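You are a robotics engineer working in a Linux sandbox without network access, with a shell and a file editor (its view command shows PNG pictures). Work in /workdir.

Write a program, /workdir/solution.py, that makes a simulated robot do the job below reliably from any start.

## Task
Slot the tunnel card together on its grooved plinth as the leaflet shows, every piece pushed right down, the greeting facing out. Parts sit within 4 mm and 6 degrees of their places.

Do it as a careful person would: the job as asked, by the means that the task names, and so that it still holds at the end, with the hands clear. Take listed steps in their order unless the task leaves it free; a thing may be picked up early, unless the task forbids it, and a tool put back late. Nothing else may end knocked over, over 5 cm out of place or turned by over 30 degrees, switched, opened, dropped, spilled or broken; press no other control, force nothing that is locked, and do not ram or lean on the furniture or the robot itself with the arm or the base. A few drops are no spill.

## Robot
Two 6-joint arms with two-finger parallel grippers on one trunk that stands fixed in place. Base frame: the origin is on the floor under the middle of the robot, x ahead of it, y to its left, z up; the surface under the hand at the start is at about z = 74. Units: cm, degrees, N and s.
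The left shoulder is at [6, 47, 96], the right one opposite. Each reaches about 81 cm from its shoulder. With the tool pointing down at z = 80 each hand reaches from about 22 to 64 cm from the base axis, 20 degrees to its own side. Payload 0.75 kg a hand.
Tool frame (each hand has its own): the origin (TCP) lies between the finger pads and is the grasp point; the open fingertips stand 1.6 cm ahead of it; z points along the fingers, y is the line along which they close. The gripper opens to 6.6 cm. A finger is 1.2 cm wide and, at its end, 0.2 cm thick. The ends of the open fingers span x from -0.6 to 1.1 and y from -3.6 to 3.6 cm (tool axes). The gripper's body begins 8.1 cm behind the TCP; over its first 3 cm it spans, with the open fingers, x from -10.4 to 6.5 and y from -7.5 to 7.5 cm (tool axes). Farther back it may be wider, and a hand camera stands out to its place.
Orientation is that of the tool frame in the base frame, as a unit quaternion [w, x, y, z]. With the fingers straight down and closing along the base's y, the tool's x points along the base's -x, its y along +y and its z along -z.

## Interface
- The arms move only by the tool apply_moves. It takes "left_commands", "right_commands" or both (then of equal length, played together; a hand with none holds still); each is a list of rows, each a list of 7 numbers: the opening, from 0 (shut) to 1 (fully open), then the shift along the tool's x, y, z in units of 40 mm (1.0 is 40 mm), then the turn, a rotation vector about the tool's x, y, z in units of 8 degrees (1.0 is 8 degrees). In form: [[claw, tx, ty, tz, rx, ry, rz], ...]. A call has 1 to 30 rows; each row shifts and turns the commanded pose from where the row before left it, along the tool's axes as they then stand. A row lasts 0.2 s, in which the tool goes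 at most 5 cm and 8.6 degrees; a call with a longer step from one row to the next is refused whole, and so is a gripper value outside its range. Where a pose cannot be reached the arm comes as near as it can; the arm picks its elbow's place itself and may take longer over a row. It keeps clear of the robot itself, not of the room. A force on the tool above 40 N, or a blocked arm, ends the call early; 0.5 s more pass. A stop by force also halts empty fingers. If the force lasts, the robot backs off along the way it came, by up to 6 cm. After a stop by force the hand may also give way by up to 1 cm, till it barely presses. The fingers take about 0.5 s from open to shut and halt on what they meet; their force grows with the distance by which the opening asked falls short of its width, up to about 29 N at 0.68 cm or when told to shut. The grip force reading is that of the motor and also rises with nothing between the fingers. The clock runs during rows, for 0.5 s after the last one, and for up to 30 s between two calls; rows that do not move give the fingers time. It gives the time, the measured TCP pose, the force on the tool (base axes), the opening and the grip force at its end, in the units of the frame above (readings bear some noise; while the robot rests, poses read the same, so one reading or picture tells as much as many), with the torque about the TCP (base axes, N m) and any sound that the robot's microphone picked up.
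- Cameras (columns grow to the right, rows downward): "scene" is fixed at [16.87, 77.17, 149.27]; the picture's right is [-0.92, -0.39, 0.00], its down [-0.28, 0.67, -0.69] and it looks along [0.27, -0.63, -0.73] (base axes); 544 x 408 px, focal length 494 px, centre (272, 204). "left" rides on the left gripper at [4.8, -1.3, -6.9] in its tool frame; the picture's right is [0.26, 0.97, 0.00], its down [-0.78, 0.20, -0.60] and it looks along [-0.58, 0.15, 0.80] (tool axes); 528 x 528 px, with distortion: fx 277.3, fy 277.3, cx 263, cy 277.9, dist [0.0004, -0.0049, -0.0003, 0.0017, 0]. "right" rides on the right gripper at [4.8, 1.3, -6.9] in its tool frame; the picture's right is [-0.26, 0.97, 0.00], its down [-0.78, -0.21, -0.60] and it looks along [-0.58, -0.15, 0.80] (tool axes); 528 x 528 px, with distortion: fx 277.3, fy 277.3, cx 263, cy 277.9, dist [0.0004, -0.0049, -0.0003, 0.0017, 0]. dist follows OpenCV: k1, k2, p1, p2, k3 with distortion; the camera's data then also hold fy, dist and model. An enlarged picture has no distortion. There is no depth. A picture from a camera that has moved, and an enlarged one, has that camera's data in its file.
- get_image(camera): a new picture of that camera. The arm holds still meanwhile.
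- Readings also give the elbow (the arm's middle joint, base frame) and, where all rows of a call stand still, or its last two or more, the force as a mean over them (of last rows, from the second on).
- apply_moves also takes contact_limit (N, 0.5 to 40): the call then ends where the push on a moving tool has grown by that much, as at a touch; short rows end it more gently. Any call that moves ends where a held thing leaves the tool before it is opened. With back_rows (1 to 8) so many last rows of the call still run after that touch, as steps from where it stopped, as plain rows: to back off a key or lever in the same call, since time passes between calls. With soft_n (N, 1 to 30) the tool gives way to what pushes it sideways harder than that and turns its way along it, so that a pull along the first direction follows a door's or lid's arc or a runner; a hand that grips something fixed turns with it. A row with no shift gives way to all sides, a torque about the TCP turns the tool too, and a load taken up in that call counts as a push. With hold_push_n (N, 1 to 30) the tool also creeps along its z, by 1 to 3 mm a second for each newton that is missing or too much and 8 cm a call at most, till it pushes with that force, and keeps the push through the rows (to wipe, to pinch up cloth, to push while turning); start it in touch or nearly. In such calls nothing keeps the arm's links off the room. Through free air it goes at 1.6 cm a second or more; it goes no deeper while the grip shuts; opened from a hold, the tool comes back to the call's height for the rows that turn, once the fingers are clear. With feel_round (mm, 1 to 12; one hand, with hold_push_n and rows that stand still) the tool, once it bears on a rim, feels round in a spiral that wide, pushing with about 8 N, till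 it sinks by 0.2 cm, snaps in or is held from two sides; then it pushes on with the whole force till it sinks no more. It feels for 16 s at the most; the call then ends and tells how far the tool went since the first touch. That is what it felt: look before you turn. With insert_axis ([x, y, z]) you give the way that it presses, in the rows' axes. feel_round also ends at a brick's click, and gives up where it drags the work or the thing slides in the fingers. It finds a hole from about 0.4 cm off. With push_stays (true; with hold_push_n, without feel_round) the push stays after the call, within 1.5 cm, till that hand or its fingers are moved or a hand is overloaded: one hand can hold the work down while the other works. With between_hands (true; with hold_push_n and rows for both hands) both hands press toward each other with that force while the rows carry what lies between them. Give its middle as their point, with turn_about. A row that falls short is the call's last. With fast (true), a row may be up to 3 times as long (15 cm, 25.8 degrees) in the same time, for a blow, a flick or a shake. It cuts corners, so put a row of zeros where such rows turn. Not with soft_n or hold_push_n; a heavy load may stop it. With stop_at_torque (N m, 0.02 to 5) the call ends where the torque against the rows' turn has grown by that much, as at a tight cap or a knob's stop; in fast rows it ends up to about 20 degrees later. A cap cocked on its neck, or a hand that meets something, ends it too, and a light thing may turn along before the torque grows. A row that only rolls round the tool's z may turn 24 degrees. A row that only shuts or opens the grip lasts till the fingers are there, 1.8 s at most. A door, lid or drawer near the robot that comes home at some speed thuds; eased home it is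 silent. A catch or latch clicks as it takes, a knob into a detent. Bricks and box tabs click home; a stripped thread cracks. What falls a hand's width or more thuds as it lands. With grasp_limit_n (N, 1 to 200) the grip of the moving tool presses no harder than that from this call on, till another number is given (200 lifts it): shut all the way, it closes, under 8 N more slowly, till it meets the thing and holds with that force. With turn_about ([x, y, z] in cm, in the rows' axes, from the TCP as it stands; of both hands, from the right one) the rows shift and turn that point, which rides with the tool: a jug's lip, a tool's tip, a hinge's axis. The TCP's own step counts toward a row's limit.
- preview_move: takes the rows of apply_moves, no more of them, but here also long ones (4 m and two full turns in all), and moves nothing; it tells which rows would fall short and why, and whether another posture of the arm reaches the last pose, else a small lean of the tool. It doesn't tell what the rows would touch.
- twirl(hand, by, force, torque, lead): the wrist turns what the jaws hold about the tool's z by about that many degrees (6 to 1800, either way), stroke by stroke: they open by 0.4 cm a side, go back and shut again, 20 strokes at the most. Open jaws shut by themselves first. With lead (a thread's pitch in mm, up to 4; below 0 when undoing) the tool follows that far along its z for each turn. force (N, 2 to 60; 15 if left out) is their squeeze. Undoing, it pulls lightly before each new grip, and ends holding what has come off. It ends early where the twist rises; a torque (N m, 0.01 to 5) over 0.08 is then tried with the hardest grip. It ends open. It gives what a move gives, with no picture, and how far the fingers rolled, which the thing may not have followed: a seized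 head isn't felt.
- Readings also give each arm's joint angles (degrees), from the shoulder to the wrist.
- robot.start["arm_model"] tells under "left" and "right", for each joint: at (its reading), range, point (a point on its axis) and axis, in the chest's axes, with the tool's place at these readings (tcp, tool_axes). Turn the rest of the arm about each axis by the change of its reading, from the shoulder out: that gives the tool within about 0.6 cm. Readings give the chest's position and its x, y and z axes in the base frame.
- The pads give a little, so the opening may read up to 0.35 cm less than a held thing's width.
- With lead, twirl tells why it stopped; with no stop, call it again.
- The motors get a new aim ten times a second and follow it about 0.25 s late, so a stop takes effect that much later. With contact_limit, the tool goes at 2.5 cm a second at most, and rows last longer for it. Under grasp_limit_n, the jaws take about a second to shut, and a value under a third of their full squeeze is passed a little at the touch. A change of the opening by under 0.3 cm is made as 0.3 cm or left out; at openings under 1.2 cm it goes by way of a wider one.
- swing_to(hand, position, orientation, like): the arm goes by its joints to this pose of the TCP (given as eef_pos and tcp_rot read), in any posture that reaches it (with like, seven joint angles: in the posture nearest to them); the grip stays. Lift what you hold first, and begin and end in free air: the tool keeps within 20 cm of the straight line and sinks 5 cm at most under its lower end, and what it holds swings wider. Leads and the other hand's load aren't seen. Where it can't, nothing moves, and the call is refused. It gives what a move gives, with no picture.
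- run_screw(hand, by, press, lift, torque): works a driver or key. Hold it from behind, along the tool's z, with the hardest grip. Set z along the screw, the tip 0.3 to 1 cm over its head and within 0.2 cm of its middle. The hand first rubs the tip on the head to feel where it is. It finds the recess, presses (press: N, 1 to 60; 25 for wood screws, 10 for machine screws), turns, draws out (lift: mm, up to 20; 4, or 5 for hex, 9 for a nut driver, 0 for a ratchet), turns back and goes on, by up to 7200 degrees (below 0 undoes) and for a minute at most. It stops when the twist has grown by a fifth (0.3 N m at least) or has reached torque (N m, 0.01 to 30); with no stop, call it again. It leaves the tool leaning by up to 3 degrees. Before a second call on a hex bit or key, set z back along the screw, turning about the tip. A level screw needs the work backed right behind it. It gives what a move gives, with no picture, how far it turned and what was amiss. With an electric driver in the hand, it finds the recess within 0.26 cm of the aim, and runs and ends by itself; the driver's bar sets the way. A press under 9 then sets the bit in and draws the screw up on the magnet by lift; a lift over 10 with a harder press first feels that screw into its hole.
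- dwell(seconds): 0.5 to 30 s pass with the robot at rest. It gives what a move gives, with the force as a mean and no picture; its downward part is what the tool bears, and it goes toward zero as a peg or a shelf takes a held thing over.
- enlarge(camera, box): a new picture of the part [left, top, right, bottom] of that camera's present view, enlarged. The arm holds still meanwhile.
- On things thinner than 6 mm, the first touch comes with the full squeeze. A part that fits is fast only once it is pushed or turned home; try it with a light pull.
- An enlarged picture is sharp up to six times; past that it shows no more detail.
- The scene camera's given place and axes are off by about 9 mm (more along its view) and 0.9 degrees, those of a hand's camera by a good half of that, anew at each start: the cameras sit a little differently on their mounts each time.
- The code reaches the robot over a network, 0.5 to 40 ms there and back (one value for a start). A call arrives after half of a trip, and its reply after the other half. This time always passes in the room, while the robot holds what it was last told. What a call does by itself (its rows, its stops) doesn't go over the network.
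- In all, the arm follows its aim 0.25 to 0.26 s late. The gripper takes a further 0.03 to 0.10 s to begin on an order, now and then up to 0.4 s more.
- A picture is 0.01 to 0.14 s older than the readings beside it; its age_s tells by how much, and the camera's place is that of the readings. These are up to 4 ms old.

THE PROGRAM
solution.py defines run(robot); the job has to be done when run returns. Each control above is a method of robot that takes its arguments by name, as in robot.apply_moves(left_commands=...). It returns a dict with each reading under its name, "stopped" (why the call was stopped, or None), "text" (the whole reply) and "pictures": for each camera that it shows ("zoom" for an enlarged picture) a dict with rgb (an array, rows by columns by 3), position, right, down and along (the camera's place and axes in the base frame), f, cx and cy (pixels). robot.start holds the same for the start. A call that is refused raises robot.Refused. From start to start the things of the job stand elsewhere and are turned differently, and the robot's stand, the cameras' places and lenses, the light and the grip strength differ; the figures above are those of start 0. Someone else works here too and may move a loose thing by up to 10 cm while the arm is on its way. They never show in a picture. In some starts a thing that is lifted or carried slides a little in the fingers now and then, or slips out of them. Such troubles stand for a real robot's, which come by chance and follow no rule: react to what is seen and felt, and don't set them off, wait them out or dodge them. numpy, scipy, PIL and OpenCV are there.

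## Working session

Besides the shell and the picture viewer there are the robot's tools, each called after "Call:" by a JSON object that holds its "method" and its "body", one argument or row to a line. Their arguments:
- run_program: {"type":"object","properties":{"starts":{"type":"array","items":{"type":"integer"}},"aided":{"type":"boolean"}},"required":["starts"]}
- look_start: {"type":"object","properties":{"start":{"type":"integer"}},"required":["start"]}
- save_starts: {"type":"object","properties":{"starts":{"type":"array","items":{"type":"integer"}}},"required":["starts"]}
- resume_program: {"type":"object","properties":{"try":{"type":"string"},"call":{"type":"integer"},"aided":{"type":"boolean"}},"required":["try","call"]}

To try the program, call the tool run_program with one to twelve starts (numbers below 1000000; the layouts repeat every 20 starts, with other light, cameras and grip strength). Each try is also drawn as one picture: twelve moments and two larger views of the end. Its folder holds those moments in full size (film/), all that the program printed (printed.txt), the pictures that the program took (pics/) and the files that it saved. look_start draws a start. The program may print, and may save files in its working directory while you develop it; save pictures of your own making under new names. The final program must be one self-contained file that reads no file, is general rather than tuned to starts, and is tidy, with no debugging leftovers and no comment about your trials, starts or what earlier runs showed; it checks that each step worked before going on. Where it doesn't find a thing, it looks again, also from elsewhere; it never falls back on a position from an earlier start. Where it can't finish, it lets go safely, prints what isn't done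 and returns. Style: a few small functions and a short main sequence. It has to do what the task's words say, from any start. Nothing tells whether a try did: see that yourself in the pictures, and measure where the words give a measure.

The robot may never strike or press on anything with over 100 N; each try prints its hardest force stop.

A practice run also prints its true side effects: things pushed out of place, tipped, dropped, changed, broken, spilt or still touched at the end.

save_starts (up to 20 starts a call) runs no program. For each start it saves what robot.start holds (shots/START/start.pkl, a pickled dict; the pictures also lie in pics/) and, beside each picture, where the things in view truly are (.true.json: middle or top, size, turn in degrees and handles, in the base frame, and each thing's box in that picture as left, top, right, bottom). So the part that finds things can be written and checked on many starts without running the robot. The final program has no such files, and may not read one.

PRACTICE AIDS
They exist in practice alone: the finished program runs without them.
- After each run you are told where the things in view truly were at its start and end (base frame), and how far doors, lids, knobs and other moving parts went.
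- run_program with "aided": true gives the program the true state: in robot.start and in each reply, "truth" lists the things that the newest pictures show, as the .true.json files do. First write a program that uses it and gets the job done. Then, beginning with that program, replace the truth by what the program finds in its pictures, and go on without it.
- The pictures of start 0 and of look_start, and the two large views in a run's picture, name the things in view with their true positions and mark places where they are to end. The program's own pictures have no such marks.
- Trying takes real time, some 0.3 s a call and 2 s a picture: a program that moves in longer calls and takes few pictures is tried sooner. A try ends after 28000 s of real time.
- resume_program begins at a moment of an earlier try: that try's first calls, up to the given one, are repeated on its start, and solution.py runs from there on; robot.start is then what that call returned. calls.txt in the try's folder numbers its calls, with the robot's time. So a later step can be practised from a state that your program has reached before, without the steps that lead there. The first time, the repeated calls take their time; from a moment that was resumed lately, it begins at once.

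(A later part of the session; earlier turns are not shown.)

```bash
cd /workdir; wc -l src/*.py; cat src/a_base.py src/b_arm.py
```

```text
  102 src/a_base.py
  188 src/b_arm.py
  172 src/c_vision.py
   58 src/d_plinth.py
   95 src/e_pieces.py
  163 src/f_cell.py
   97 src/g_calibrate.py
   77 src/h_survey.py
  132 src/i_push.py
  151 src/j_pick.py
  174 src/k_insert.py
   68 src/z_main.py
 1477 total
"""Slots the tunnel card together on its plinth, in the leaflet's order.

Units are cm and degrees; poses are 4 x 4 matrices.
"""
import itertools
from dataclasses import dataclass

import cv2
import numpy as np
from numpy.linalg import inv, norm
from scipy.linalg import eigh
from scipy.optimize import least_squares, linear_sum_assignment
from scipy.spatial import ConvexHull
from scipy.spatial.transform import Rotation


class Trouble(Exception):
    """A step that could not be done."""


# ---------------------------------------------------------------- poses

def pose(axes, place=(0, 0, 0)):
    out = np.eye(4)
    out[:3, :3], out[:3, 3] = axes, place
    return out


def shift(x=0.0, y=0.0, z=0.0):
    return pose(np.eye(3), (x, y, z))


def turn(axis, degrees):
    i, j = {"x": (1, 2), "y": (2, 0), "z": (0, 1)}[axis]
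    c, s = np.cos(np.radians(degrees)), np.sin(np.radians(degrees))
    out = np.eye(4)
    out[i, i], out[i, j], out[j, i], out[j, j] = c, -s, s, c
    return out


def twist(v):
    """The pose of a shift v[:3] and a rotation vector v[3:]."""
    return pose(Rotation.from_rotvec(v[3:6], degrees=True).as_matrix(), v[:3])


def untwist(T):
    return np.r_[T[:3, 3], Rotation.from_matrix(T[:3, :3]).as_rotvec(degrees=True)]


def apply(T, points):
    return np.asarray(points, float) @ T[:3, :3].T + T[:3, 3]


def heading(T):
    return np.degrees(np.arctan2(T[1, 0], T[0, 0]))


def level(T, height):
    """T laid flat at a height."""
    return shift(T[0, 3], T[1, 3], height) @ turn("z", heading(T))


def wrap(degrees):
    return (degrees + 180) % 360 - 180


def between(start, end, step, swing=7.0):
    """Poses along the straight way from start to end, without the start."""
    way = untwist(inv(start) @ end)
    count = max(1, int(np.ceil(max(norm(way[:3]) / step, norm(way[3:]) / swing))))
    return [start @ twist(way * k / count) for k in range(1, count + 1)]


class Body:
    """A convex body: its corners and the planes that bound it."""

    def __init__(self, corners, planes=None):
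        self.corners = np.array(corners, float)
        if planes is None:
            planes = np.unique(ConvexHull(self.corners).equations.round(6), axis=0)
        self.planes = planes

    def at(self, T):
        return Body(apply(T, self.corners), self.planes @ inv(T))

    def distance(self, points):
        return (points @ self.planes[:, :3].T + self.planes[:, 3]).max(1).min(initial=99.0)

    def hides(self, eye, points):
        slope = (points - eye) @ self.planes[:, :3].T + 1e-12
        cut = -(self.planes[:, :3] @ eye + self.planes[:, 3]) / slope
        return np.where(slope < 0, cut, 0).max(1) < np.where(slope > 0, cut, 1).min(1).clip(max=1)

    def cloud(self):
        """Points spread through the body."""
        a, b = self.corners[np.array(np.triu_indices(len(self.corners)))]
        long = norm(a - b, axis=1) > 12
        return np.vstack([(a + b) / 2, *((k * a + (8 - k) * b)[long] / 8 for k in (1, 2, 3, 5, 6, 7))])


def block(low, high):
    return Body([(x, y, z) for x in (low[0], high[0]) for y in (low[1], high[1]) for z in (low[2], high[2])])


# ---------------------------------------------------------------- the arms

ELBOW, FOREARM, HAND = np.array([5.95, 0, 30.0]), 30.0, 19.98
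JOINT_LOW = np.array([-170, -40, 25, -150, 12, -168])
JOINT_HIGH = np.array([170, 67, 172, 150, 121, 168])
CAMERA_TWIST = {"left": (4.763, -1.269, -6.9, -31.16, -23.98, 72.4),
                "right": (4.763, 1.269, -6.9, -25.69, -33.35, 100.77)}
FRICTION = np.array([0.18, 1.0, 0.4, 0.25, 0.27, 0.18])
FULL_OPENING, TIP = 6.6, 1.6
DOWN = turn("y", 180)

FINGER = Body([(x, y, z) for z, half, ys in ((TIP, 0.65, (0, 0.2)), (-3.7, 2.3, (0.2, 2.5)),
                                             (-5.4, 2.9, (0.3, 2.8)), (-7.3, 2.3, (0.3, 2.8)))
               for x in (-half, half) for y in ys])
RAIL = Body([(x, y, z) for x, z in ((-1.8, -7.3), (1.8, -7.3), (2.1, -9.9), (-3, -9.9)) for y in (-7.5, 7.5)])
HOUSING = Body([(x, y, z) for x, z in ((-2.5, -8.6), (-10.4, -9.5), (-11.3, -11.8), (-7.2, -13.7), (-2.5, -13.2))
                for y in (-2.3, 2.3)])
CAMERA_CASE = block((2.0, -1.2, -9.4), (6.4, 1.2, -7.0))
WRIST = block((-3.7, -3.5, -23.0), (3.0, 3.5, -9.9))
STAND_FRONT, STAND_TOP = 18.2, 84.2
STAND = block((-20, -50, 60), (STAND_FRONT, 50, STAND_TOP))
LINK = block((-3.5, -3.5, -3.0), (3.5, 3.5, FOREARM))


class Arm:
    """One arm. Its poses are true ones: the readings put right by self.errors, which holds
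    the twist of its stand, the offsets of its six joints and the twist of its camera."""

    def __init__(self, robot, side):
        self.robot, self.side, self.sign = robot, side, 1 if side == "right" else -1
        model = robot.start["arm_model"][side]
        self.shoulder = np.add(model["point"][1], np.round(robot.start["chest position"], 1))
        self.lens = robot.start["pictures"][side]
        self.mount = twist(np.array(CAMERA_TWIST[side]))
        self.errors = np.zeros(18)
        self.take(robot.start)
        self.aim = self.command = self.joints
        self.opening, self.sag, self.sense = self.width, np.zeros(6), np.zeros(6)
        self.load = self.hold = None

    def elbow(self, q):
        return shift(*self.shoulder) @ turn("z", self.sign * q[0]) @ turn("y", q[1]) @ shift(*ELBOW) @ turn("y", q[2])

    def forward(self, q):
        wrist = turn("z", self.sign * q[3]) @ turn("y", q[4]) @ turn("z", self.sign * q[5])
        return self.elbow(q) @ shift(z=FOREARM) @ wrist @ shift(z=HAND)

    def inverse(self, T):
        w = apply(T, (0, 0, -HAND)) - self.shoulder
        upper, crank = norm(ELBOW), np.degrees(np.arctan2(ELBOW[0], ELBOW[2]))
        bend = np.arccos(np.clip((w @ w - upper ** 2 - FOREARM ** 2) / (2 * upper * FOREARM), -1, 1))
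        swing = np.degrees(np.arctan2(w[1], w[0]))
        lean = np.degrees(np.arctan2(norm(w[:2]), w[2])
                          - np.arctan2(FOREARM * np.sin(bend), upper + FOREARM * np.cos(bend)))
        W = (turn("z", swing) @ turn("y", lean + np.degrees(bend))).T @ T
        roll, pitch, spin = np.degrees([np.arctan2(W[1, 2], W[0, 2]), np.arccos(np.clip(W[2, 2], -1, 1)),
                                        np.arctan2(W[2, 1], -W[2, 0])])
        return np.array([self.sign * swing, lean - crank, np.degrees(bend) + crank,
                         self.sign * roll, pitch, self.sign * spin])

    def tool_at(self, q, errors=None):
        errors = self.errors if errors is None else errors
        return twist(errors[:6]) @ self.forward(q + errors[6:12])

    def camera_at(self, q, errors=None):
        errors = self.errors if errors is None else errors
        return self.tool_at(q, errors) @ self.mount @ twist(errors[12:])

    def joints_for(self, T):
        return self.inverse(inv(twist(self.errors[:6])) @ T) - self.errors[6:12]

    def slack(self, q):
        """How many degrees these joints are from the nearest limit."""
        return min((q - JOINT_LOW).min(), (JOINT_HIGH - q).min())

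    @property
    def tool(self):
        return self.tool_at(self.joints)

    @property
    def carried(self):
        """The pose of the piece in the fingers."""
        return self.tool @ self.hold

    @property
    def gripping(self):
        return self.opening == 0 and self.width > 0.05

    @staticmethod
    def fingers(T, opening):
        return [FINGER.at(T @ np.diag([1, side, 1, 1]) @ shift(y=max(opening, 0) / 2)) for side in (1, -1)]

    def hand(self, T, opening):
        return [*self.fingers(T, opening), RAIL.at(T), HOUSING.at(T), WRIST.at(T),
                CAMERA_CASE.at(T @ shift(y=1.4 * self.sign))]

    def bodies(self, q, opening, laden=True):
        T = self.tool_at(q)
        load = [self.load.kind.body.at(T @ self.hold)] if self.load and laden else []
        return [*self.hand(T, opening), LINK.at(self.elbow(q)), *load]

    def take(self, reply):
        """Keeps a reply's readings."""
        w, x, y, z = reply[self.side + "_tcp_rot"]
        self.joints = self.inverse(pose(Rotation.from_quat((x, y, z, w)).as_matrix(), reply[self.side + "_eef_pos"]))
        self.width = reply[self.side + "_width"]
        self.force = np.array(reply[self.side + "_wrist_force"])
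        self.reply = reply

    def play(self, aims, rest=0, opening=None):
        """Runs through joint aims, one a row, with a lead for the joints' sag and friction.
        Then it rests for some rows, in which the fingers go to the opening; the last of them takes
        the lead for friction off, under which the joints would creep on."""
        rows, last = [], self.forward(self.command)
        for index, aim in enumerate(aims + aims[-1:] * rest):
            if index >= len(aims) and opening is not None:
                self.opening = opening
            self.sense = np.clip(self.sense + (aim - self.aim) / 0.06, -1, 1)
            if rest and index == len(aims) + rest - 1:
                self.sense = np.zeros(6)
            self.aim, self.command = aim, aim + self.sag + FRICTION * self.sense
            for T in between(last, self.forward(self.command), 4.8, 8.4):
                way, last = untwist(inv(last) @ T), T
                rows.append([min(1.0, self.opening / FULL_OPENING), *(way[:3] / 4).tolist(), *(way[3:] / 8).tolist()])
        for first in range(0, len(rows), 30):
            reply = self.robot.apply_moves(**{self.side + "_commands": rows[first:first + 30]})
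            self.take(reply)
            if reply["stopped"] or f"{self.side} hand out" in reply["text"]:
                self.anchor()
                raise Trouble(f"the {self.side} arm was held up: {reply['stopped'] or 'out of reach'}")

    def anchor(self):
        """Commands the arm to stay where it is."""
        self.aim, self.command, self.sense = self.joints, self.joints + self.sag, np.zeros(6)
        T = self.forward(self.command)
        try:
            self.take(self.robot.swing_to(hand=self.side, position=T[:3, 3].tolist(), like=self.reply[self.side + "_joint angles"],
                                          orientation=np.roll(Rotation.from_matrix(T[:3, :3]).as_quat(), 1).tolist()))
        except self.robot.Refused:
            self.command = self.joints

    def learn_sag(self, share=0.4):
        self.sag = self.sag + share * np.clip(self.aim - self.joints, -1, 1)

    def move(self, *poses, step=1.5, rest=0):
        self.play(self.line(*poses, step=step), rest)

    def settle(self, T, onward, point=(0, 0, TIP), tolerance=0.1):
        """Brings a point of the tool to where T has it, ready to go on toward the pose onward."""
        q = self.joints_for(T)
        run_up = np.sign(self.joints_for(onward) - q) * (0.3, 0.3, 0.35, 0.5, 0.5, 0.5)
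        for _ in range(5):
            self.play([q - run_up * k for k in (1, 1, 0.67, 0.33, 0)])
            if norm(apply(self.tool, point) - apply(T, point)) < tolerance:
                break
            self.learn_sag(0.7)

    def line(self, *poses, step):
        """Joint aims through poses on straight lines, by step cm a row."""
        aims, last = [], self.tool_at(self.aim)
        for goal in poses:
            aims += [self.joints_for(T) for T in between(last, goal, step)]
            last = goal
        if min(map(self.slack, aims)) < -4:
            raise Trouble(f"the {self.side} arm does not reach {last[:3, 3].round(1)}")
        return aims

    def grip(self, opening):
        self.opening = opening
        self.play([self.aim], rest=1)

    def look(self, points=None, margin=1.0):
        """An enlarged picture that holds these points, as far as the camera sees them."""
        size, f = self.lens["rgb"].shape[0], self.lens["f"]
        box = [0, 0, size, size]
        if points is not None:
            seen = apply(inv(self.camera_at(self.joints)), points)
            depth = np.maximum(seen[:, 2:], 2.0)
            pixels = np.clip(f * seen[:, :2] / depth + (self.lens["cx"], self.lens["cy"]), 0, size)
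            half = int(np.clip(np.ptp(pixels, axis=0).max() / 2 + margin * f / np.median(depth), size / 12, size / 2))
            middle = np.clip((pixels.min(0) + pixels.max(0)) / 2, half, size - half).astype(int)
            box = np.r_[middle - half, middle + half].tolist()
        picture = self.robot.enlarge(camera=self.side, box=box)["pictures"]["zoom"]
        axes = Rotation.from_matrix(np.c_[picture["right"], picture["down"], picture["along"]]).as_matrix()
        self.joints = self.inverse(pose(axes, picture["position"]) @ inv(self.mount))
        return View(picture, self.camera_at(self.joints), self.joints, [STAND, *self.fingers(self.tool, self.width)])
```

```bash
cd /workdir; cat src/c_vision.py src/d_plinth.py src/e_pieces.py
```

```text
# ---------------------------------------------------------------- fitting shapes to pictures

class View:
    """A picture without distortion, its camera's pose and the bodies that block its sight."""

    def __init__(self, picture, camera, joints=None, blockers=()):
        self.rgb = picture["rgb"]
        self.f, self.centre = picture["f"], np.array([picture["cx"], picture["cy"]]) - 0.5
        self.camera, self.joints, self.blockers = camera, joints, list(blockers)

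    def pixels(self, points):
        seen = apply(inv(self.camera), points)
        return self.f * seen[..., :2] / np.maximum(seen[..., 2:], 1e-3) + self.centre

    def colours(self, pixels):
        """The colours at an array of pixels; nan outside the picture."""
        pixels = np.clip(pixels, -9, 9999).astype(np.float32)
        return cv2.remap(np.float32(self.rgb), pixels[..., 0], pixels[..., 1], cv2.INTER_LINEAR,
                         borderValue=(np.nan,) * 3)

    def sees(self, points, blockers=()):
        pixels, eye = self.pixels(points), self.camera[:3, 3]
        free = np.all((pixels > 4) & (pixels < np.array(self.rgb.shape[1::-1]) - 5), axis=1)
        for body in [*self.blockers, *blockers]:
            free &= ~body.hides(eye, points)
        return free

    def plan(self, T, half, scale):
        """The picture laid onto the plane z = 0 of T, scale pixels a cm; half gives its half sizes."""
        x, y = np.meshgrid(*[(np.arange(2 * h * scale) + 0.5) / scale - h for h in half])
        return self.colours(self.pixels(apply(T, np.dstack([x, y, 0 * x]))))


def edge(start, end, spacing, dark=0.0, weight=1.0):
    """Points along a straight edge: rows of place, direction, dark side and weight.
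    dark is 1 where the darker side lies to the left seen from above, 0 where it is not known."""
    start, way = np.array(start, float), np.subtract(end, start)
    count = max(1, round(norm(way) / spacing))
    places = start + (np.arange(count)[:, None] + 0.5) / count * way
    return np.c_[places, np.tile([*(way / norm(way)), dark, weight], (count, 1))]


class Slab:
    """A flat body: its outline, counter-clockwise, is drawn out from z = low to z = high.
    marks are further edges on it; covers are bodies that ride on it and hide parts of it."""

    def __init__(self, outline, low, high, spacing=0.5, marks=(), covers=()):
        self.low, self.high, self.covers = low, high, covers
        ring = np.c_[np.array(outline, float), np.zeros(len(outline))]
        self.rim = np.vstack([edge(a, b, spacing) for a, b in zip(ring, np.roll(ring, -1, axis=0))])
        self.marks = np.vstack([np.zeros((0, 8)), *marks])
        self.body = Body(np.vstack([ring + (0, 0, low), ring + (0, 0, high)]))
        skin = np.vstack([self.rim[:, :3] * size for size in (1, 0.7, 0.4)]) + (0, 0, high)
        self.skin = skin[np.unique(np.round(skin / 0.6), axis=0, return_index=True)[1]]

    def edges(self, eye):
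        """The edge points that an eye sees."""
        near, far = (self.high, self.low) if eye[2] > (self.low + self.high) / 2 else (self.low, self.high)
        sight = eye - self.rim[:, :3]
        facing = (sight[:, 0] * self.rim[:, 4] - sight[:, 1] * self.rim[:, 3]) / norm(sight, axis=1) > 0.1
        rise = np.eye(8)[2]
        rows = np.vstack([self.rim + near * rise, self.rim[facing] + far * rise, self.marks])
        for body in self.covers:
            rows = rows[~body.hides(eye, rows[:, :3])]
        return rows


class Group:
    """Shapes that keep their poses to each other."""

    def __init__(self, parts):
        self.parts = parts

    def edges(self, eye):
        rows = [(shape.edges(apply(inv(T), eye)), T) for shape, T in self.parts]
        return np.vstack([np.c_[apply(T, e[:, :3]), e[:, 3:6] @ T[:3, :3].T, e[:, 6:]] for e, T in rows])


def rounded(half_x, half_y, radius):
    return [(sx * (half_x - radius) + radius * np.cos(a), sy * (half_y - radius) + radius * np.sin(a))
            for quarter, (sx, sy) in enumerate(((1, 1), (-1, 1), (-1, -1), (1, -1)))
            for a in np.radians(90 * quarter + np.array([0, 45, 90]))]


def scan(view, T, edges, reach, blockers):
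    """Reads the contrast across each visible edge point, reach pixels to both sides, in half pixels.
    Gives it with the points' weights and their motion across the edge for a twist of T."""
    edges = edges[view.sees(apply(T, edges[:, :3]), blockers)]
    if not len(edges):
        return np.zeros((0, 4 * reach + 5)), np.zeros(0), np.zeros((0, 6))
    at = view.pixels(apply(T, edges[:, :3]))
    along = view.pixels(apply(T, edges[:, :3] + 0.01 * edges[:, 3:6])) - at
    along /= norm(along, axis=1, keepdims=True) + 1e-12
    across = along[:, ::-1] * (-1, 1)
    line = at[:, None] + np.arange(-reach - 1.5, reach + 1.6, 0.5)[None, :, None] * across[:, None]
    colours = sum(view.colours(line + k * along[:, None]) for k in (-1, 0, 1)) / 3
    change = (colours[:, 2:] - colours[:, :-2]) / np.sqrt(colours[:, 1:-1].mean(2, keepdims=True) + 20)
    contrast = np.where(edges[:, 6:7] == 0, norm(change, axis=2), change.sum(2) * edges[:, 6:7] / 1.7)
    contrast = cv2.GaussianBlur(np.nan_to_num(contrast).clip(0), (5, 1), 1.0)
    local = inv(view.camera) @ T
    seen = apply(local, edges[:, :3])
    pull = np.c_[across, -(across * seen[:, :2]).sum(1) / seen[:, 2]] * view.f / seen[:, 2:] @ local[:3, :3]
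    return contrast, edges[:, 7], np.c_[pull, np.radians(np.cross(edges[:, :3], pull))]


def scan_all(views, shape, T, reach, blockers):
    parts = [scan(v, T, shape.edges(apply(inv(T), v.camera[:3, 3])), reach, blockers) for v in views]
    return [np.concatenate(part) for part in zip(*parts)]


def best_twist(contrast, weight, motion, spread):
    """Searches twists of about this spread for the one that lays most points on edges."""
    rng = np.random.default_rng(0)
    middle, rows = contrast.shape[1] // 2, np.arange(len(contrast))
    peaks = np.minimum(contrast, 1.5) * (contrast >= cv2.dilate(contrast, np.ones((1, 5))))
    tries = rng.normal(size=(2000, 6)) * spread
    for blur in np.geomspace(max(middle / 10, 2), 1.5, 5):
        merit = peaks
        for gap in range(1, int(2 * blur) + 1):
            merit = np.maximum(merit, cv2.dilate(peaks, np.ones((1, 2 * gap + 1))) * np.exp(-(gap / blur) ** 2 / 2))
        cells = np.clip(np.rint(middle + 2 * tries @ motion.T).astype(int), 0, 2 * middle)
        score = merit[rows, cells] @ weight / weight.sum() - 0.004 * ((tries / spread) ** 2).sum(1)
        best = tries[np.argsort(-score)[:40]]
        stiffness = motion.T @ motion / len(motion) * (6 / blur) ** 2 + np.diag(9 / spread ** 2)
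        tries = np.repeat(best, 30, axis=0)
        tries += rng.normal(size=tries.shape) @ np.linalg.cholesky(inv(stiffness)).T
        tries[:len(best)] = best
    return best[0]


@dataclass
class Fit:
    pose: np.ndarray
    share: float           # the share of the visible edge points that lie on edges in the pictures
    least: float           # that share for the way of moving in which it is least
    stiffness: np.ndarray  # the inverse covariance of the pose's twist


def fit(views, shape, guess, spread, blockers=()):
    """Fits a shape's edges to the views, from a guess that is off by about the twist spread."""
    spread, T = np.array(spread, float), guess
    _, weight, motion = scan_all(views, shape, T, 1, blockers)
    if len(weight) < 8:
        return Fit(guess, 0.0, 0.0, np.diag(spread ** -2))
    reach = int(np.clip(2.5 * np.percentile(norm(motion * spread, axis=1), 80), 4, 70))
    T = T @ twist(best_twist(*scan_all(views, shape, T, reach, blockers), spread))
    for reach, tolerance in ((3, 2.0), (2, 1.0), (2, 0.6)):
        contrast, weight, motion = scan_all(views, shape, T, reach, blockers)
        if len(weight) < 8:
            return Fit(guess, 0.0, 0.0, np.diag(spread ** -2))
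        rows, top = np.arange(len(weight)), contrast[:, 1:-1].argmax(1) + 1
        before, peak, after = (contrast[rows, top + k] for k in (-1, 0, 1))
        found = (peak > 0.3) & (peak >= before) & (peak >= after)
        offset = (top - contrast.shape[1] // 2 + (before - after) / (2 * (before - 2 * peak + after) - 1e-9) * found) / 2
        drift, step = untwist(inv(guess) @ T), np.zeros(6)
        for _ in range(4):
            miss = offset - motion @ step
            trust = found * weight / (1 + (miss / tolerance) ** 2) ** 2
            stiffness = motion.T @ (motion * trust[:, None]) + np.diag(spread ** -2)
            step = np.linalg.solve(stiffness, motion.T @ (trust * offset) - drift / spread ** 2)
        T = T @ twist(step)
    agreed = weight * (found & (abs(miss) < 0.8))
    told, possible = (motion.T @ (motion * w[:, None]) + np.diag(spread ** -2) for w in (agreed, weight))
    return Fit(T, agreed.sum() / weight.sum(), eigh(told, possible, eigvals_only=True)[0], stiffness)


def nearest_fit(views, shape, guess, spreads, blockers=()):
    """Fits with wider and wider spreads; a wider one is believed only if it matches clearly better."""
    fits = [fit(views, shape, guess, spread, blockers) for spread in spreads]
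    return fits[np.argmax([found.share - 0.06 * rank for rank, found in enumerate(fits)])]


# ---------------------------------------------------------------- the plinth

GROOVE_HALF = 0.123


class Plinth(Slab):
    """Origin in the middle of the top, x along the grooves, y to the back."""
    half, height = np.array([8.0, 7.5]), 2.4
    grooves = [(0, 5.8 - 2 * k, 6.57) for k in range(5)] + [(-5.3, -4.2, 0.85), (5.3, -4.2, 0.85), (0, -6.2, 3.655)]

    def __init__(self, pieces=()):
        marks, filled = [], [piece.groove for piece in pieces]
        for index, (x, y, half) in enumerate(self.grooves):
            if index not in filled:
                c = np.array([(-half, -GROOVE_HALF, 0), (half, -GROOVE_HALF, 0),
                              (half, GROOVE_HALF, 0), (-half, GROOVE_HALF, 0)]) + (x, y, 0)
                marks += [edge(c[k - 1], c[k], 0.7, dark=1, weight=1 if k % 2 else 3) for k in range(4)]
        cards = [piece.kind.body.at(piece.seat) for piece in pieces]
        super().__init__(rounded(*self.half, 0.4), -self.height, 0.0, 0.7, marks, cards)


def plinth_patterns(scale):
    """What the plinth's top looks like from above: where it is brown, and where it has dark lines."""
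    x, y = np.meshgrid(*[(np.arange(24 * scale) + 0.5) / scale - 12] * 2)
    top = (abs(x) < Plinth.half[0]) & (abs(y) < Plinth.half[1])
    rim = (abs(x) < Plinth.half[0] + 1.5) & (abs(y) < Plinth.half[1] + 1.5) & ~top
    lines = sum((abs(x - a) < half) & (abs(y - b) < 0.2) for a, b, half in Plinth.grooves)
    lines = cv2.GaussianBlur(lines.astype(np.float32), (0, 0), 0.2 * scale)
    return ((top / top.sum() - 0.5 * rim / rim.sum()).astype(np.float32),
            (lines / lines.sum() - top / top.sum()).astype(np.float32))


def detect_plinth(view, near, half, shape, spread, blockers=()):
    """Searches the level of the point near, half cm to each side of it, for the plinth."""
    scale = 6
    colours = np.nan_to_num(view.plan(shift(*near), (half + 12, half + 12), scale), nan=50) + 6
    smooth = cv2.morphologyEx(colours, cv2.MORPH_CLOSE, np.ones((5, 5)))
    brown = np.clip((np.log(smooth[..., 0] / smooth[..., 2]) - 0.1) / 0.2, 0, 1)
    dark = np.clip(np.log(smooth.sum(2) / colours.sum(2)) / 0.6, 0, 1) * brown
    top, lines = plinth_patterns(scale)
    hits = []
    for angle in range(0, 360, 4):
        spin = cv2.getRotationMatrix2D((12 * scale - 0.5,) * 2, -angle, 1)
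        score = (cv2.matchTemplate(brown, cv2.warpAffine(top, spin, top.shape), cv2.TM_CCORR)
                 + 3 * cv2.matchTemplate(dark, cv2.warpAffine(lines, spin, top.shape), cv2.TM_CCORR))
        _, value, _, place = cv2.minMaxLoc(score)
        hits.append((value, angle, place))
    _, angle, place = max(hits)
    guess = shift(*near) @ shift(*(np.array(place) / scale - half)) @ turn("z", angle)
    fits = []
    for quarter, y in ((0, 0), (2, 0), (0, 1.5), (0, -1.5), (2, 1.5), (2, -1.5), (1, 0), (3, 0)):
        T = guess @ turn("z", 90 * quarter) @ shift(y=y)
        fits.append(fit([view], shape, fit([view], shape, T, spread, blockers).pose, np.array(spread) / 2, blockers))
        if fits[-1].least > 0.65:
            break
    return max(fits, key=lambda f: f.share + f.least)



# ---------------------------------------------------------------- the pieces and their holders

HALF_CARD, HOLDER_HEIGHT, GROOVE_DEPTH = 0.1, 1.1, 1.2
NOTCH_X, NOTCH_DEPTH, SLOT_DEPTH = 5.14, 0.8, 1.1
UPRIGHT, LEAN = turn("x", 90), 3.0


def mirrored(right_half):
    return [*right_half, *((-x, y) for x, y in reversed(right_half))]


class Kind(Slab):
    """A cut of card. Origin in the middle of its lower edge, x to the right, y up, z to the front.
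    face: where its colour is read; grips: fingertip places and the hand's tilts there, best first;
    tip: the angle at which it is set on one toe, an end of its lower edge, to find its groove."""

    def __init__(self, right_half, spacing, face, grips, tip=0):
        super().__init__(mirrored(right_half), -HALF_CARD, HALF_CARD, spacing)
        self.toe, self.foot = (max(x for x, y in right_half if y <= top) for top in (0, 0.3))
        self.height = max(y for _, y in right_half)
        slot = edge(*((x, -GROOVE_HALF, HOLDER_HEIGHT) for x in (-self.foot, self.foot)), spacing)
        self.holder = Slab(rounded(self.foot + 0.72, 0.92, 0.3), 0, HOLDER_HEIGHT, spacing,
                           [slot], [self.body.at(UPRIGHT)])
        self.face = np.array([(x, y, HALF_CARD) for x, y in mirrored(list(itertools.product(*face)))])
        self.grips, self.tip = grips, tip


def comb():
    slot = [(0.14, SLOT_DEPTH), (0.14, 0.45), (0.5, 0)]
    return slot + [(x + dx, y) for x in (2, 4) for dx, y in [(-a, b) for a, b in slot[::-1]] + slot] + [(5, 0), (5, 3.4)]


KINDS = {
    "panel": Kind([(6.3, 0), (6.5, 0.3), (6.5, 11.2), (5.49, 11.2), (5.29, 10.8), (5.29, 10.4), (4.99, 10.4),
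                   (4.99, 10.8), (4.79, 11.2)], 0.35, face=((5.2, 5.5, 5.8), np.arange(4, 9.5, 0.3)),
                  grips=[(5.1, 9.8, tilt) for tilt in (45, 55, 35, 65, 25)], tip=5),
    "strip": Kind(comb(), 0.25, face=(np.arange(0.2, 4.8, 0.4), (2.2, 2.6)),
                  grips=[(x, 2.3, tilt) for x in (-0.6, 1.4) for tilt in (20, 10, 30, 40)] + [(3.6, 2.2, 50)]),
    "butterfly": Kind([(0.6, 0), (0.8, 0.3), (0.8, 3.62), (1.0, 3.68), (1.25, 3.9), (1.35, 4.2), (1.3, 4.42),
                       (1.5, 4.47), (1.65, 4.65), (1.85, 5.0), (2.15, 5.27), (2.45, 5.45), (2.58, 5.68), (2.5, 5.9),
                       (2.25, 6.0), (1.6, 5.98), (1.0, 5.8), (0.55, 5.52), (0.15, 5.2), (0.1, 5.4)], 0.15,
                      face=(np.arange(0.05, 1.2, 0.12), np.arange(4, 5.2, 0.12)),
                      grips=[(0.9, 4.8, tilt) for tilt in (45, 55, 35, 62)], tip=8),
    "plaque": Kind([(3.4, 0), (3.6, 0.3), (3.6, 3.6)], 0.2, face=(np.arange(0.2, 3.4, 0.4), (2.2, 2.8)),
                   grips=[(x, 2.65, tilt) for tilt in (0, 5, 15) for x in (-1, 1)] + [(2.6, 2.4, 45), (2.6, 2.4, 58)],
                   tip=8),
}

# In the leaflet's order: name, cut, colour as log ratios of red and blue to green, groove.
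PIECES = {
    "yellow back panel": ("panel", (0.12, -0.48), 0),
    "purple frame": ("panel", (0.38, 0.64), 1),
    "green frame": ("panel", (-0.13, -0.32), 2),
    "pink frame": ("panel", (0.32, 0.1), 3),
    "white frame": ("panel", (0.03, -0.06), 4),
    "left strip": ("strip", (0.15, 0.17), None),
    "right strip": ("strip", (0.15, 0.17), None),
    "orange butterfly": ("butterfly", (0.23, -0.27), 5),
    "blue butterfly": ("butterfly", (-0.04, 0.05), 6),
    "greeting plaque": ("plaque", (0.08, -0.16), 7),
}

# The holders of the project board, from its middle: x to the right, y to the back.
BOARD_HALF = np.array([40.0, 14.0])
HOLDERS = [("panel", -31.8, 10), ("panel", -31.8, 0.5), ("panel", -31.8, -9), ("panel", 31.8, 10),
           ("panel", 31.8, 0.5), ("strip", -16.8, 5), ("strip", -16.8, -4.5), ("plaque", 16.8, 3),
           ("butterfly", 17, -9), ("butterfly", 29, -9)]


class Piece:
    """A piece. berth: its holder's pose on the board; seat: its pose on the plinth;
    holder, pose: where the holder and the piece were last seen.
    Its state goes from waiting (in the holder) by held and standing (at its seat, unchecked) to seated."""

    def __init__(self, name, berth):
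        cut, _, self.groove = PIECES[name]
        self.name, self.kind, self.berth = name, KINDS[cut], berth
        self.holder, self.pose, self.state = None, None, "waiting"
        if self.groove is None:
            height = KINDS["panel"].height - GROOVE_DEPTH - NOTCH_DEPTH - SLOT_DEPTH
            place = shift(-NOTCH_X if name.startswith("left") else NOTCH_X, Plinth.grooves[2][1], height)
            self.seats = [place @ turn("z", angle) @ UPRIGHT for angle in (90, -90)]
            self.depth = NOTCH_DEPTH + SLOT_DEPTH
        else:
            self.seats = [shift(*Plinth.grooves[self.groove][:2], -GROOVE_DEPTH) @ UPRIGHT]
            self.depth = GROOVE_DEPTH
        self.seat = self.seats[0]

    def tipped(self, side, height, share=1.0):
        """The piece's pose in its seat's frame, with the toe on one side at a height over the groove's mouth.
        It is tipped onto that toe and leans a little forward, by a share of the full angles."""
        toe, angles = shift(x=side * self.kind.toe), share * np.array([abs(side) * LEAN, -side * self.kind.tip])
        return shift(y=self.depth + height) @ toe @ turn("x", angles[0]) @ turn("z", angles[1]) @ inv(toe)
```

```bash
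cd /workdir; cat src/f_cell.py src/g_calibrate.py src/h_survey.py
```

```text
# ---------------------------------------------------------------- the work place

BOARD_TOP, PLINTH_TOP = 75.1, 77.5
TRUNK_FRONT, SHOULDER_RADIUS, ARM_GAP = -7.0, 10.0, 3.0
HOME = np.array([25.0, -15, 95, 0, 95, 25])
OPEN, SIGHT = 6.0, 20.0
BARE_PLINTH, NO_POINTS = Plinth(), np.zeros((0, 3))


def joint_steps(*stops):
    return [q for a, b in zip(stops, stops[1:]) for q in np.linspace(a, b, 1 + int(abs(b - a).max() / 4 + 0.99))[1:]]


def grow_way(start, goal, free, rng):
    """Grows trees of free joint poses from both ends till they meet; gives the stops on the way, or None."""
    weights, trees = np.array([3, 2.5, 2, 1, 1.2, 0.5]), ([[start]], [[goal]])

    def nearest(tree, q):
        return tree[np.argmin(norm(([way[-1] for way in tree] - q) * weights, axis=1))]

    def joined(a, b):
        return all(map(free, joint_steps(a, b)))

    for count in range(3000):
        mine, theirs = trees[count % 2], trees[1 - count % 2]
        aim = rng.normal(rng.choice([start, goal, HOME]), rng.uniform(10, 50) / weights)
        way = nearest(mine, aim)
        q = way[-1] + (aim - way[-1]) * min(1, 30 / norm((aim - way[-1]) * weights))
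        if joined(way[-1], q):
            mine.append(way + [q])
            if joined(q, nearest(theirs, q)[-1]):
                stops = (mine[-1] + nearest(theirs, q)[::-1])[::-1 if count % 2 else 1]
                for k in reversed(range(1, len(stops) - 1)):
                    if joined(stops[k - 1], stops[k + 1]):
                        del stops[k]
                return stops
    return None


class Cell:
    """The arms and what is known of the things round them."""

    def __init__(self, robot):
        self.robot = robot
        self.arms = [Arm(robot, "left"), Arm(robot, "right")]
        self.plinth = self.board = None
        self.last_moved = self.arms[0]
        self.pieces = []
        self.rng, self.variation = np.random.default_rng(1), np.zeros(3)

    def other(self, arm):
        return self.arms[arm is self.arms[0]]

    def bearer(self, piece):
        return next((arm for arm in self.arms if arm.load is piece), None)

    def placed(self):
        return [piece for piece in self.pieces if piece.state in ("standing", "seated")]

    def things(self, without=()):
        """The shapes and poses of what stands on the board, but for the ones named."""
        things = {} if self.plinth is None else {"plinth": (BARE_PLINTH, self.plinth)}
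        for piece in self.pieces:
            things[piece.name + " holder"] = piece.kind.holder, piece.holder
            if piece.state != "held":
                things[piece.name] = piece.kind, piece.pose if piece.state == "waiting" else self.plinth @ piece.seat
        return [thing for name, thing in things.items() if name not in without]

    def blockers(self, arm, without=()):
        """What may hide things from an arm's camera, besides its fingers."""
        other = self.other(arm)
        bodies = other.bodies(other.joints, other.width, laden=False)
        return bodies + [shape.body.at(T) for shape, T in self.things(without)]

    def fixtures(self, without=()):
        """Points on what stands on the board, on the leaflet behind it and on the edge of the robot's stand."""
        along, up = (grid.ravel() for grid in np.meshgrid(np.arange(-40, 41, 4), np.arange(0, 28, 4)))
        board = shift(44, 0, BOARD_TOP) @ turn("z", -90) if self.board is None else self.board
        return np.vstack([apply(board, np.c_[along, BOARD_HALF[1] + 3 + up / 4, up]),
                          np.linspace((STAND_FRONT, -50, STAND_TOP), (STAND_FRONT, 50, STAND_TOP), 50),
                          *(apply(T, shape.skin) for shape, T in self.things(without))])

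    def neighbour(self, arm):
        """Points on the other arm."""
        other = self.other(arm)
        return np.vstack([body.cloud() for body in other.bodies(other.joints, other.opening)])

    def rooms(self, arm, q, points, neighbour=NO_POINTS, opening=None, laden=True):
        """How much room an arm has: from board, trunk, stand and shoulder, then part by part
        from some points, and beyond the gap that it has to keep from points of its neighbour."""
        bodies = arm.bodies(q, arm.opening if opening is None else opening, laden)
        floor = BOARD_TOP + (0 if self.pieces else KINDS["panel"].height + 2)
        corners = np.vstack([body.corners for body in bodies])
        x, _, z = corners.T
        from_shoulder = norm(np.clip(corners - arm.shoulder, (-99, -99, 0), 99), axis=1)
        return np.array([z.min() - floor, x.min() - TRUNK_FRONT, np.maximum(x - STAND_FRONT, z - STAND_TOP).min(),
                         from_shoulder.min() - SHOULDER_RADIUS, *(body.distance(points) for body in bodies),
                         *(body.distance(neighbour) - ARM_GAP for body in bodies)])

    def route(self, arm, goal):
        """Joint aims to the joints goal: the direct way if it is clear, else higher up or round about.
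        Where an end is tight, the way has to gain room as it leaves it."""
        around, start = (self.fixtures(), self.neighbour(arm)), arm.aim
        ends = [(q, self.rooms(arm, q, *around) - 0.2) for q in (start, goal)]

        def raised(q, height):
            return arm.joints_for(shift(z=height) @ arm.tool_at(q))

        def free(q):
            needed = np.minimum(*(rooms + 0.03 * abs(q - end).max() for end, rooms in ends)).clip(max=1.8)
            return arm.slack(q) > -4 and np.all(self.rooms(arm, q, *around) > needed)

        for a, b in ((0, 0), (6, 0), (0, 6), (6, 6), (13, 13)):
            aims = joint_steps(start, raised(start, a), raised(goal, b), goal)
            if all(map(free, aims[::-1])):
                return aims
        stops = grow_way(start, goal, free, self.rng)
        if stops is None:
            raise Trouble(f"no clear way for the {arm.side} arm")
        return joint_steps(*stops)

    def travel(self, arm, goal, opening):
        """Goes to the joints goal. Empty fingers close to the opening at the start, or open to it at the end."""
        opening = 0 if arm.load else opening
        arm.opening = min(arm.opening, opening)
        self.last_moved = arm
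        arm.play(self.route(arm, goal) + [goal], rest=3, opening=opening)
        arm.learn_sag()

    def park(self, arm):
        if abs(arm.aim - HOME).max() > 1:
            self.travel(arm, HOME, OPEN)

    def sighting(self, arm, target, bearing, elevation, distance, roll):
        """The joints that point the camera at a target."""
        camera = (shift(*target) @ turn("z", bearing - 90) @ turn("x", -90 - elevation) @ shift(z=-distance)
                  @ turn("z", roll) @ turn("x", -SIGHT))
        return arm.joints_for(camera @ inv(arm.mount))

    def watch(self, arm, points, bearing, elevation, distance, blockers=(), coming=()):
        """Brings the camera to where it sees these points past the blockers, from as near the wished
        direction as may be. coming are the bodies of the other arm at places where it is going to be."""
        target, options = (points.min(0) + points.max(0)) / 2, []
        wish = self.variation + (bearing, elevation, distance)
        for *change, roll in itertools.product((0, -15, 15, -30, 30, -50, 50, -75, 75), (0, -10, 10, 20, 30),
                                               (0, -4, 4, 9), range(0, 360, 30)):
            q = self.sighting(arm, target, *(wish + change), roll)
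            if arm.slack(q) > 5:
                options.append((norm(np.divide(change, (150, 80, 30))) + abs(q - arm.aim).max() / 1200, q))
        around = self.fixtures(), np.vstack([self.neighbour(arm), *(body.cloud() for body in coming)])
        best = np.inf, None
        for cost, q in sorted(options, key=lambda option: option[0]):
            if cost > best[0]:
                break
            view = View(arm.lens, arm.camera_at(q), q, [STAND, *arm.fingers(arm.tool_at(q), OPEN)])
            cost += 1.5 * (1 - view.sees(points, [*blockers, *coming]).mean())
            if cost < best[0] and self.rooms(arm, q, *around, OPEN).min() > 2:
                best = cost, q
        if best[1] is None:
            raise Trouble(f"no place from which the {arm.side} camera sees {target.round()}")
        self.travel(arm, best[1], OPEN)


# ---------------------------------------------------------------- finding the plinth, and the arms' errors by it

ERROR_SPREAD = np.array([0.5, 0.5, 0.5, 0.3, 0.5, 0.3, 1, 1, 1, 2.5, 2.5, 2.5, 0.35, 0.35, 0.35, 0.5, 0.5, 0.5])
MODEL_NOISE = np.diag(np.array([0.025, 0.025, 0.025, 0.05, 0.05, 0.05]) ** 2)
SURE = 0.55


def patch(middle, half_x, half_y, count=7):
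    return np.array([np.add(middle, (x, y, 0)) for x in np.linspace(-half_x, half_x, count)
                     for y in np.linspace(-half_y, half_y, count)])


def search_plinth(cell, arm):
    """Looks over the table from one place after another till the plinth is seen."""
    for x, y in ((42, 10), (42, -5), (42, 25), (32, 5), (52, 5), (40, -20)):
        near = (x, y, PLINTH_TOP)
        cell.watch(arm, patch(near, 13, 18), 30 * arm.sign, 60, 36)
        found = detect_plinth(arm.look(), near, 22, BARE_PLINTH, (0.7, 0.7, 1.5, 3, 3, 2))
        if found.least > SURE:
            return level(found.pose, PLINTH_TOP)
    raise Trouble("the plinth was not found")


def solve_errors(sightings, plinth):
    """Fits the errors of the arms and the plinth's place to sightings of the plinth.
    Gives the plinth's pose and by how many deviations each sighting misses."""
    arms = list(dict.fromkeys(arm for arm, *_ in sightings))
    whitening = [np.linalg.cholesky(inv(inv(stiffness) + MODEL_NOISE)).T for *_, stiffness in sightings]

    def misses(v):
        T, errors = shift(*v[:3]) @ turn("z", v[3]), dict(zip(arms, v[4:].reshape(-1, 18)))
        return np.array([W @ untwist(inv(arm.camera_at(q, errors[arm]) @ seen) @ T)
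                         for (arm, q, seen, _), W in zip(sightings, whitening)])

    def residuals(v, trust):
        prior = v[4:] / np.tile(ERROR_SPREAD, len(arms))
        return np.r_[(misses(v) * trust[:, None]).ravel(), prior, (v[2] - PLINTH_TOP) / 0.05]

    v, trust = np.r_[plinth[:3, 3], heading(plinth), *(arm.errors for arm in arms)], np.ones(len(sightings))
    for _ in range(5):
        v = least_squares(residuals, v, method="lm", xtol=1e-3, ftol=1e-3, args=(trust,)).x
        size = norm(misses(v), axis=1)
        trust = 1 / np.sqrt(1 + (size / 4) ** 4)
        if size.max() < 4:
            break
    for arm, errors in zip(arms, v[4:].reshape(-1, 18)):
        arm.errors = errors
    return shift(*v[:3]) @ turn("z", v[3]), size


def varied_viewpoints(cell, arm, count):
    """Views of the plinth in postures that differ as much as may be, in an order that is short to go."""
    around, chosen = (cell.fixtures(), cell.neighbour(arm)), []
    free = [cell.sighting(arm, cell.plinth[:3, 3], *sight)
            for sight in cell.rng.uniform((-120, 40, 23, 0), (120, 85, 35, 360), (1500, 4))]
    free = np.array([q for q in free if arm.slack(q) > 5 and abs(q[3]) < 110 and abs(q[5]) < 130
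                     and cell.rooms(arm, q, *around).min() > 2])
    gaps = norm(free - arm.aim, axis=1)
    for _ in range(count):
        chosen.append(free[gaps.argmax()])
        gaps = np.minimum(gaps, norm((free - chosen[-1]) * (3, 2, 1.5, 1, 1.5, 0.7), axis=1))
    order = [arm.aim]
    while chosen:
        order.append(chosen.pop(np.argmin([abs(q - order[-1]).max() for q in chosen])))
    return order[1:]


def sight_plinth(cell, arm):
    """Sightings of the plinth by one arm, from all round."""
    sightings = []
    for q in varied_viewpoints(cell, arm, 13):
        cell.travel(arm, q, OPEN)
        view = arm.look(apply(cell.plinth, BARE_PLINTH.body.corners), 1.0 if len(sightings) > 3 else 3.0)
        found = fit([view], BARE_PLINTH, cell.plinth, (0.3, 0.3, 0.4, 0.7, 0.7, 0.7))
        if found.least < SURE:
            found = detect_plinth(view, cell.plinth[:3, 3], 12, BARE_PLINTH, (0.5, 0.5, 1, 3, 3, 2))
        if found.least > SURE:
            sightings.append((arm, view.joints, inv(view.camera) @ found.pose, found.stiffness))
            cell.plinth, _ = solve_errors(sightings, cell.plinth)
    cell.park(arm)
    return sightings


def calibrate(cell):
    """Measures the errors of both arms from many views of the plinth."""
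    for arm in cell.arms:
        arm.errors = np.zeros(18)
        cell.park(arm)
    cell.plinth = search_plinth(cell, cell.arms[0])
    rounds = [sight_plinth(cell, arm) for arm in cell.arms]
    if min(map(len, rounds)) < 9:
        raise Trouble("the plinth was seen too seldom")
    cell.plinth, misses = solve_errors(rounds[0] + rounds[1], cell.plinth)
    if (misses > 6).sum() > 2 or max(abs(arm.errors / ERROR_SPREAD).max() for arm in cell.arms) > 7:
        raise Trouble("the views of the plinth disagree")


# ---------------------------------------------------------------- finding the board and telling the pieces apart

def holder_pattern(scale):
    """Where the board is tan from above, against the rings round the holders."""
    x, y = np.meshgrid(*[(np.arange(2 * h * scale) + 0.5) / scale - h for h in (44, 24)])
    tops, rings = (sum((abs(x - a) < KINDS[cut].foot + 0.72 + more) & (abs(y - b) < 0.92 + more)
                       for cut, a, b in HOLDERS) for more in (0, 1.5))
    return ((1.4 * tops - 0.4 * rings) / tops.sum()).astype(np.float32)


def match_board(views, middle):
    """The pose of the board, by its holders, near a middle; and how well they match."""
    scale, slack = 4, 16
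    near = shift(*middle, BOARD_TOP + HOLDER_HEIGHT) @ turn("z", -90)
    plans = np.log(np.array([view.plan(near, (44 + slack, 24 + slack), scale) for view in views]) + 6)
    red, green, blue = np.nan_to_num(plans).transpose(3, 0, 1, 2)
    tan = ((red - blue > 0.5) & (green - blue > red - green) & (red - green > 0.15)).max(0).astype(np.float32)
    pattern, hits = holder_pattern(scale), []
    for angle in np.arange(-12, 12.1, 0.5):
        spin = cv2.getRotationMatrix2D((44 * scale - 0.5, 24 * scale - 0.5), -angle, 1)
        score = cv2.matchTemplate(tan, cv2.warpAffine(pattern, spin, pattern.shape[::-1]), cv2.TM_CCORR)
        _, value, _, place = cv2.minMaxLoc(score)
        hits.append((value, angle, place))
    _, angle, place = max(hits)
    board = near @ shift(*(np.array(place) / scale - slack), -HOLDER_HEIGHT) @ turn("z", angle)
    holders = Group([(KINDS[cut].holder, shift(x, y)) for cut, x, y in HOLDERS])
    for spread in (0.6, 0.2):
        cards = [KINDS[cut].body.at(board @ shift(x, y + 0.3) @ UPRIGHT) for cut, x, y in HOLDERS]
        found = fit(views, holders, board, (spread, spread, 0.1, 0.1, 0.1, spread), cards)
        board = level(found.pose, BOARD_TOP)
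    return board, found.share


def tints(view, points, blockers):
    """The colours of those points that the view shows, as log ratios of red and blue to green."""
    shown = view.sees(points, blockers)
    red, green, blue = np.log(view.colours(view.pixels(points)[None])[0][shown] + 6).T
    return np.c_[red - green, blue - green]


def name_pieces(views, board):
    """The pieces in the leaflet's order, told apart by cut and colour; none if one is hidden."""
    holders = [board @ shift(x, y) for _, x, y in HOLDERS]
    cards = [KINDS[cut].body.at(T @ UPRIGHT) for (cut, _, _), T in zip(HOLDERS, holders)]
    ground = apply(board, patch((0, 0, 0), *(BOARD_HALF - 1.5), 20))
    greys = [np.median(tints(view, ground, cards), axis=0) for view in views]
    costs = []
    for (cut, _, _), T, card in zip(HOLDERS, holders, cards):
        face, others = apply(T @ UPRIGHT, KINDS[cut].face), [c for c in cards if c is not card]
        seen = np.vstack([tints(view, face, others) - grey for view, grey in zip(views, greys)
                          if apply(inv(T), view.camera[:3, 3])[1] < -5] or [np.zeros((0, 2))])
        if len(seen) < len(face) / 3:
            return []
        costs.append([norm(seen.mean(0) - colour) ** 2 + 99 * (cut != c) for c, colour, _ in PIECES.values()])
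    _, order = linear_sum_assignment(np.transpose(costs))
    return [Piece(name, shift(*HOLDERS[k][1:])) for name, k in zip(PIECES, order)]


def survey(cell):
    """Finds the board, and the first time the pieces on it, with more views as long as something is missing."""
    views, (x, y) = [], (cell.plinth if cell.board is None else cell.board)[:2, 3]
    for bearing, elevation in ((0, 52), (25, 60), (-25, 50), (0, 42)):
        for arm in cell.arms:
            cell.watch(arm, patch((x, y - 25 * arm.sign, PLINTH_TOP + 2), 14, 16), bearing * arm.sign, elevation, 38)
            views.append(arm.look())
            cell.park(arm)
        board, match = match_board(views, (x, y))
        pieces = (cell.pieces or name_pieces(views, board)) if match > 0.35 else []
        if pieces:
            cell.board, cell.pieces = board, pieces
            for piece in pieces:
                piece.holder = board @ piece.berth
                piece.pose = piece.holder @ UPRIGHT
            return
    raise Trouble("the board with its pieces was not found")
```

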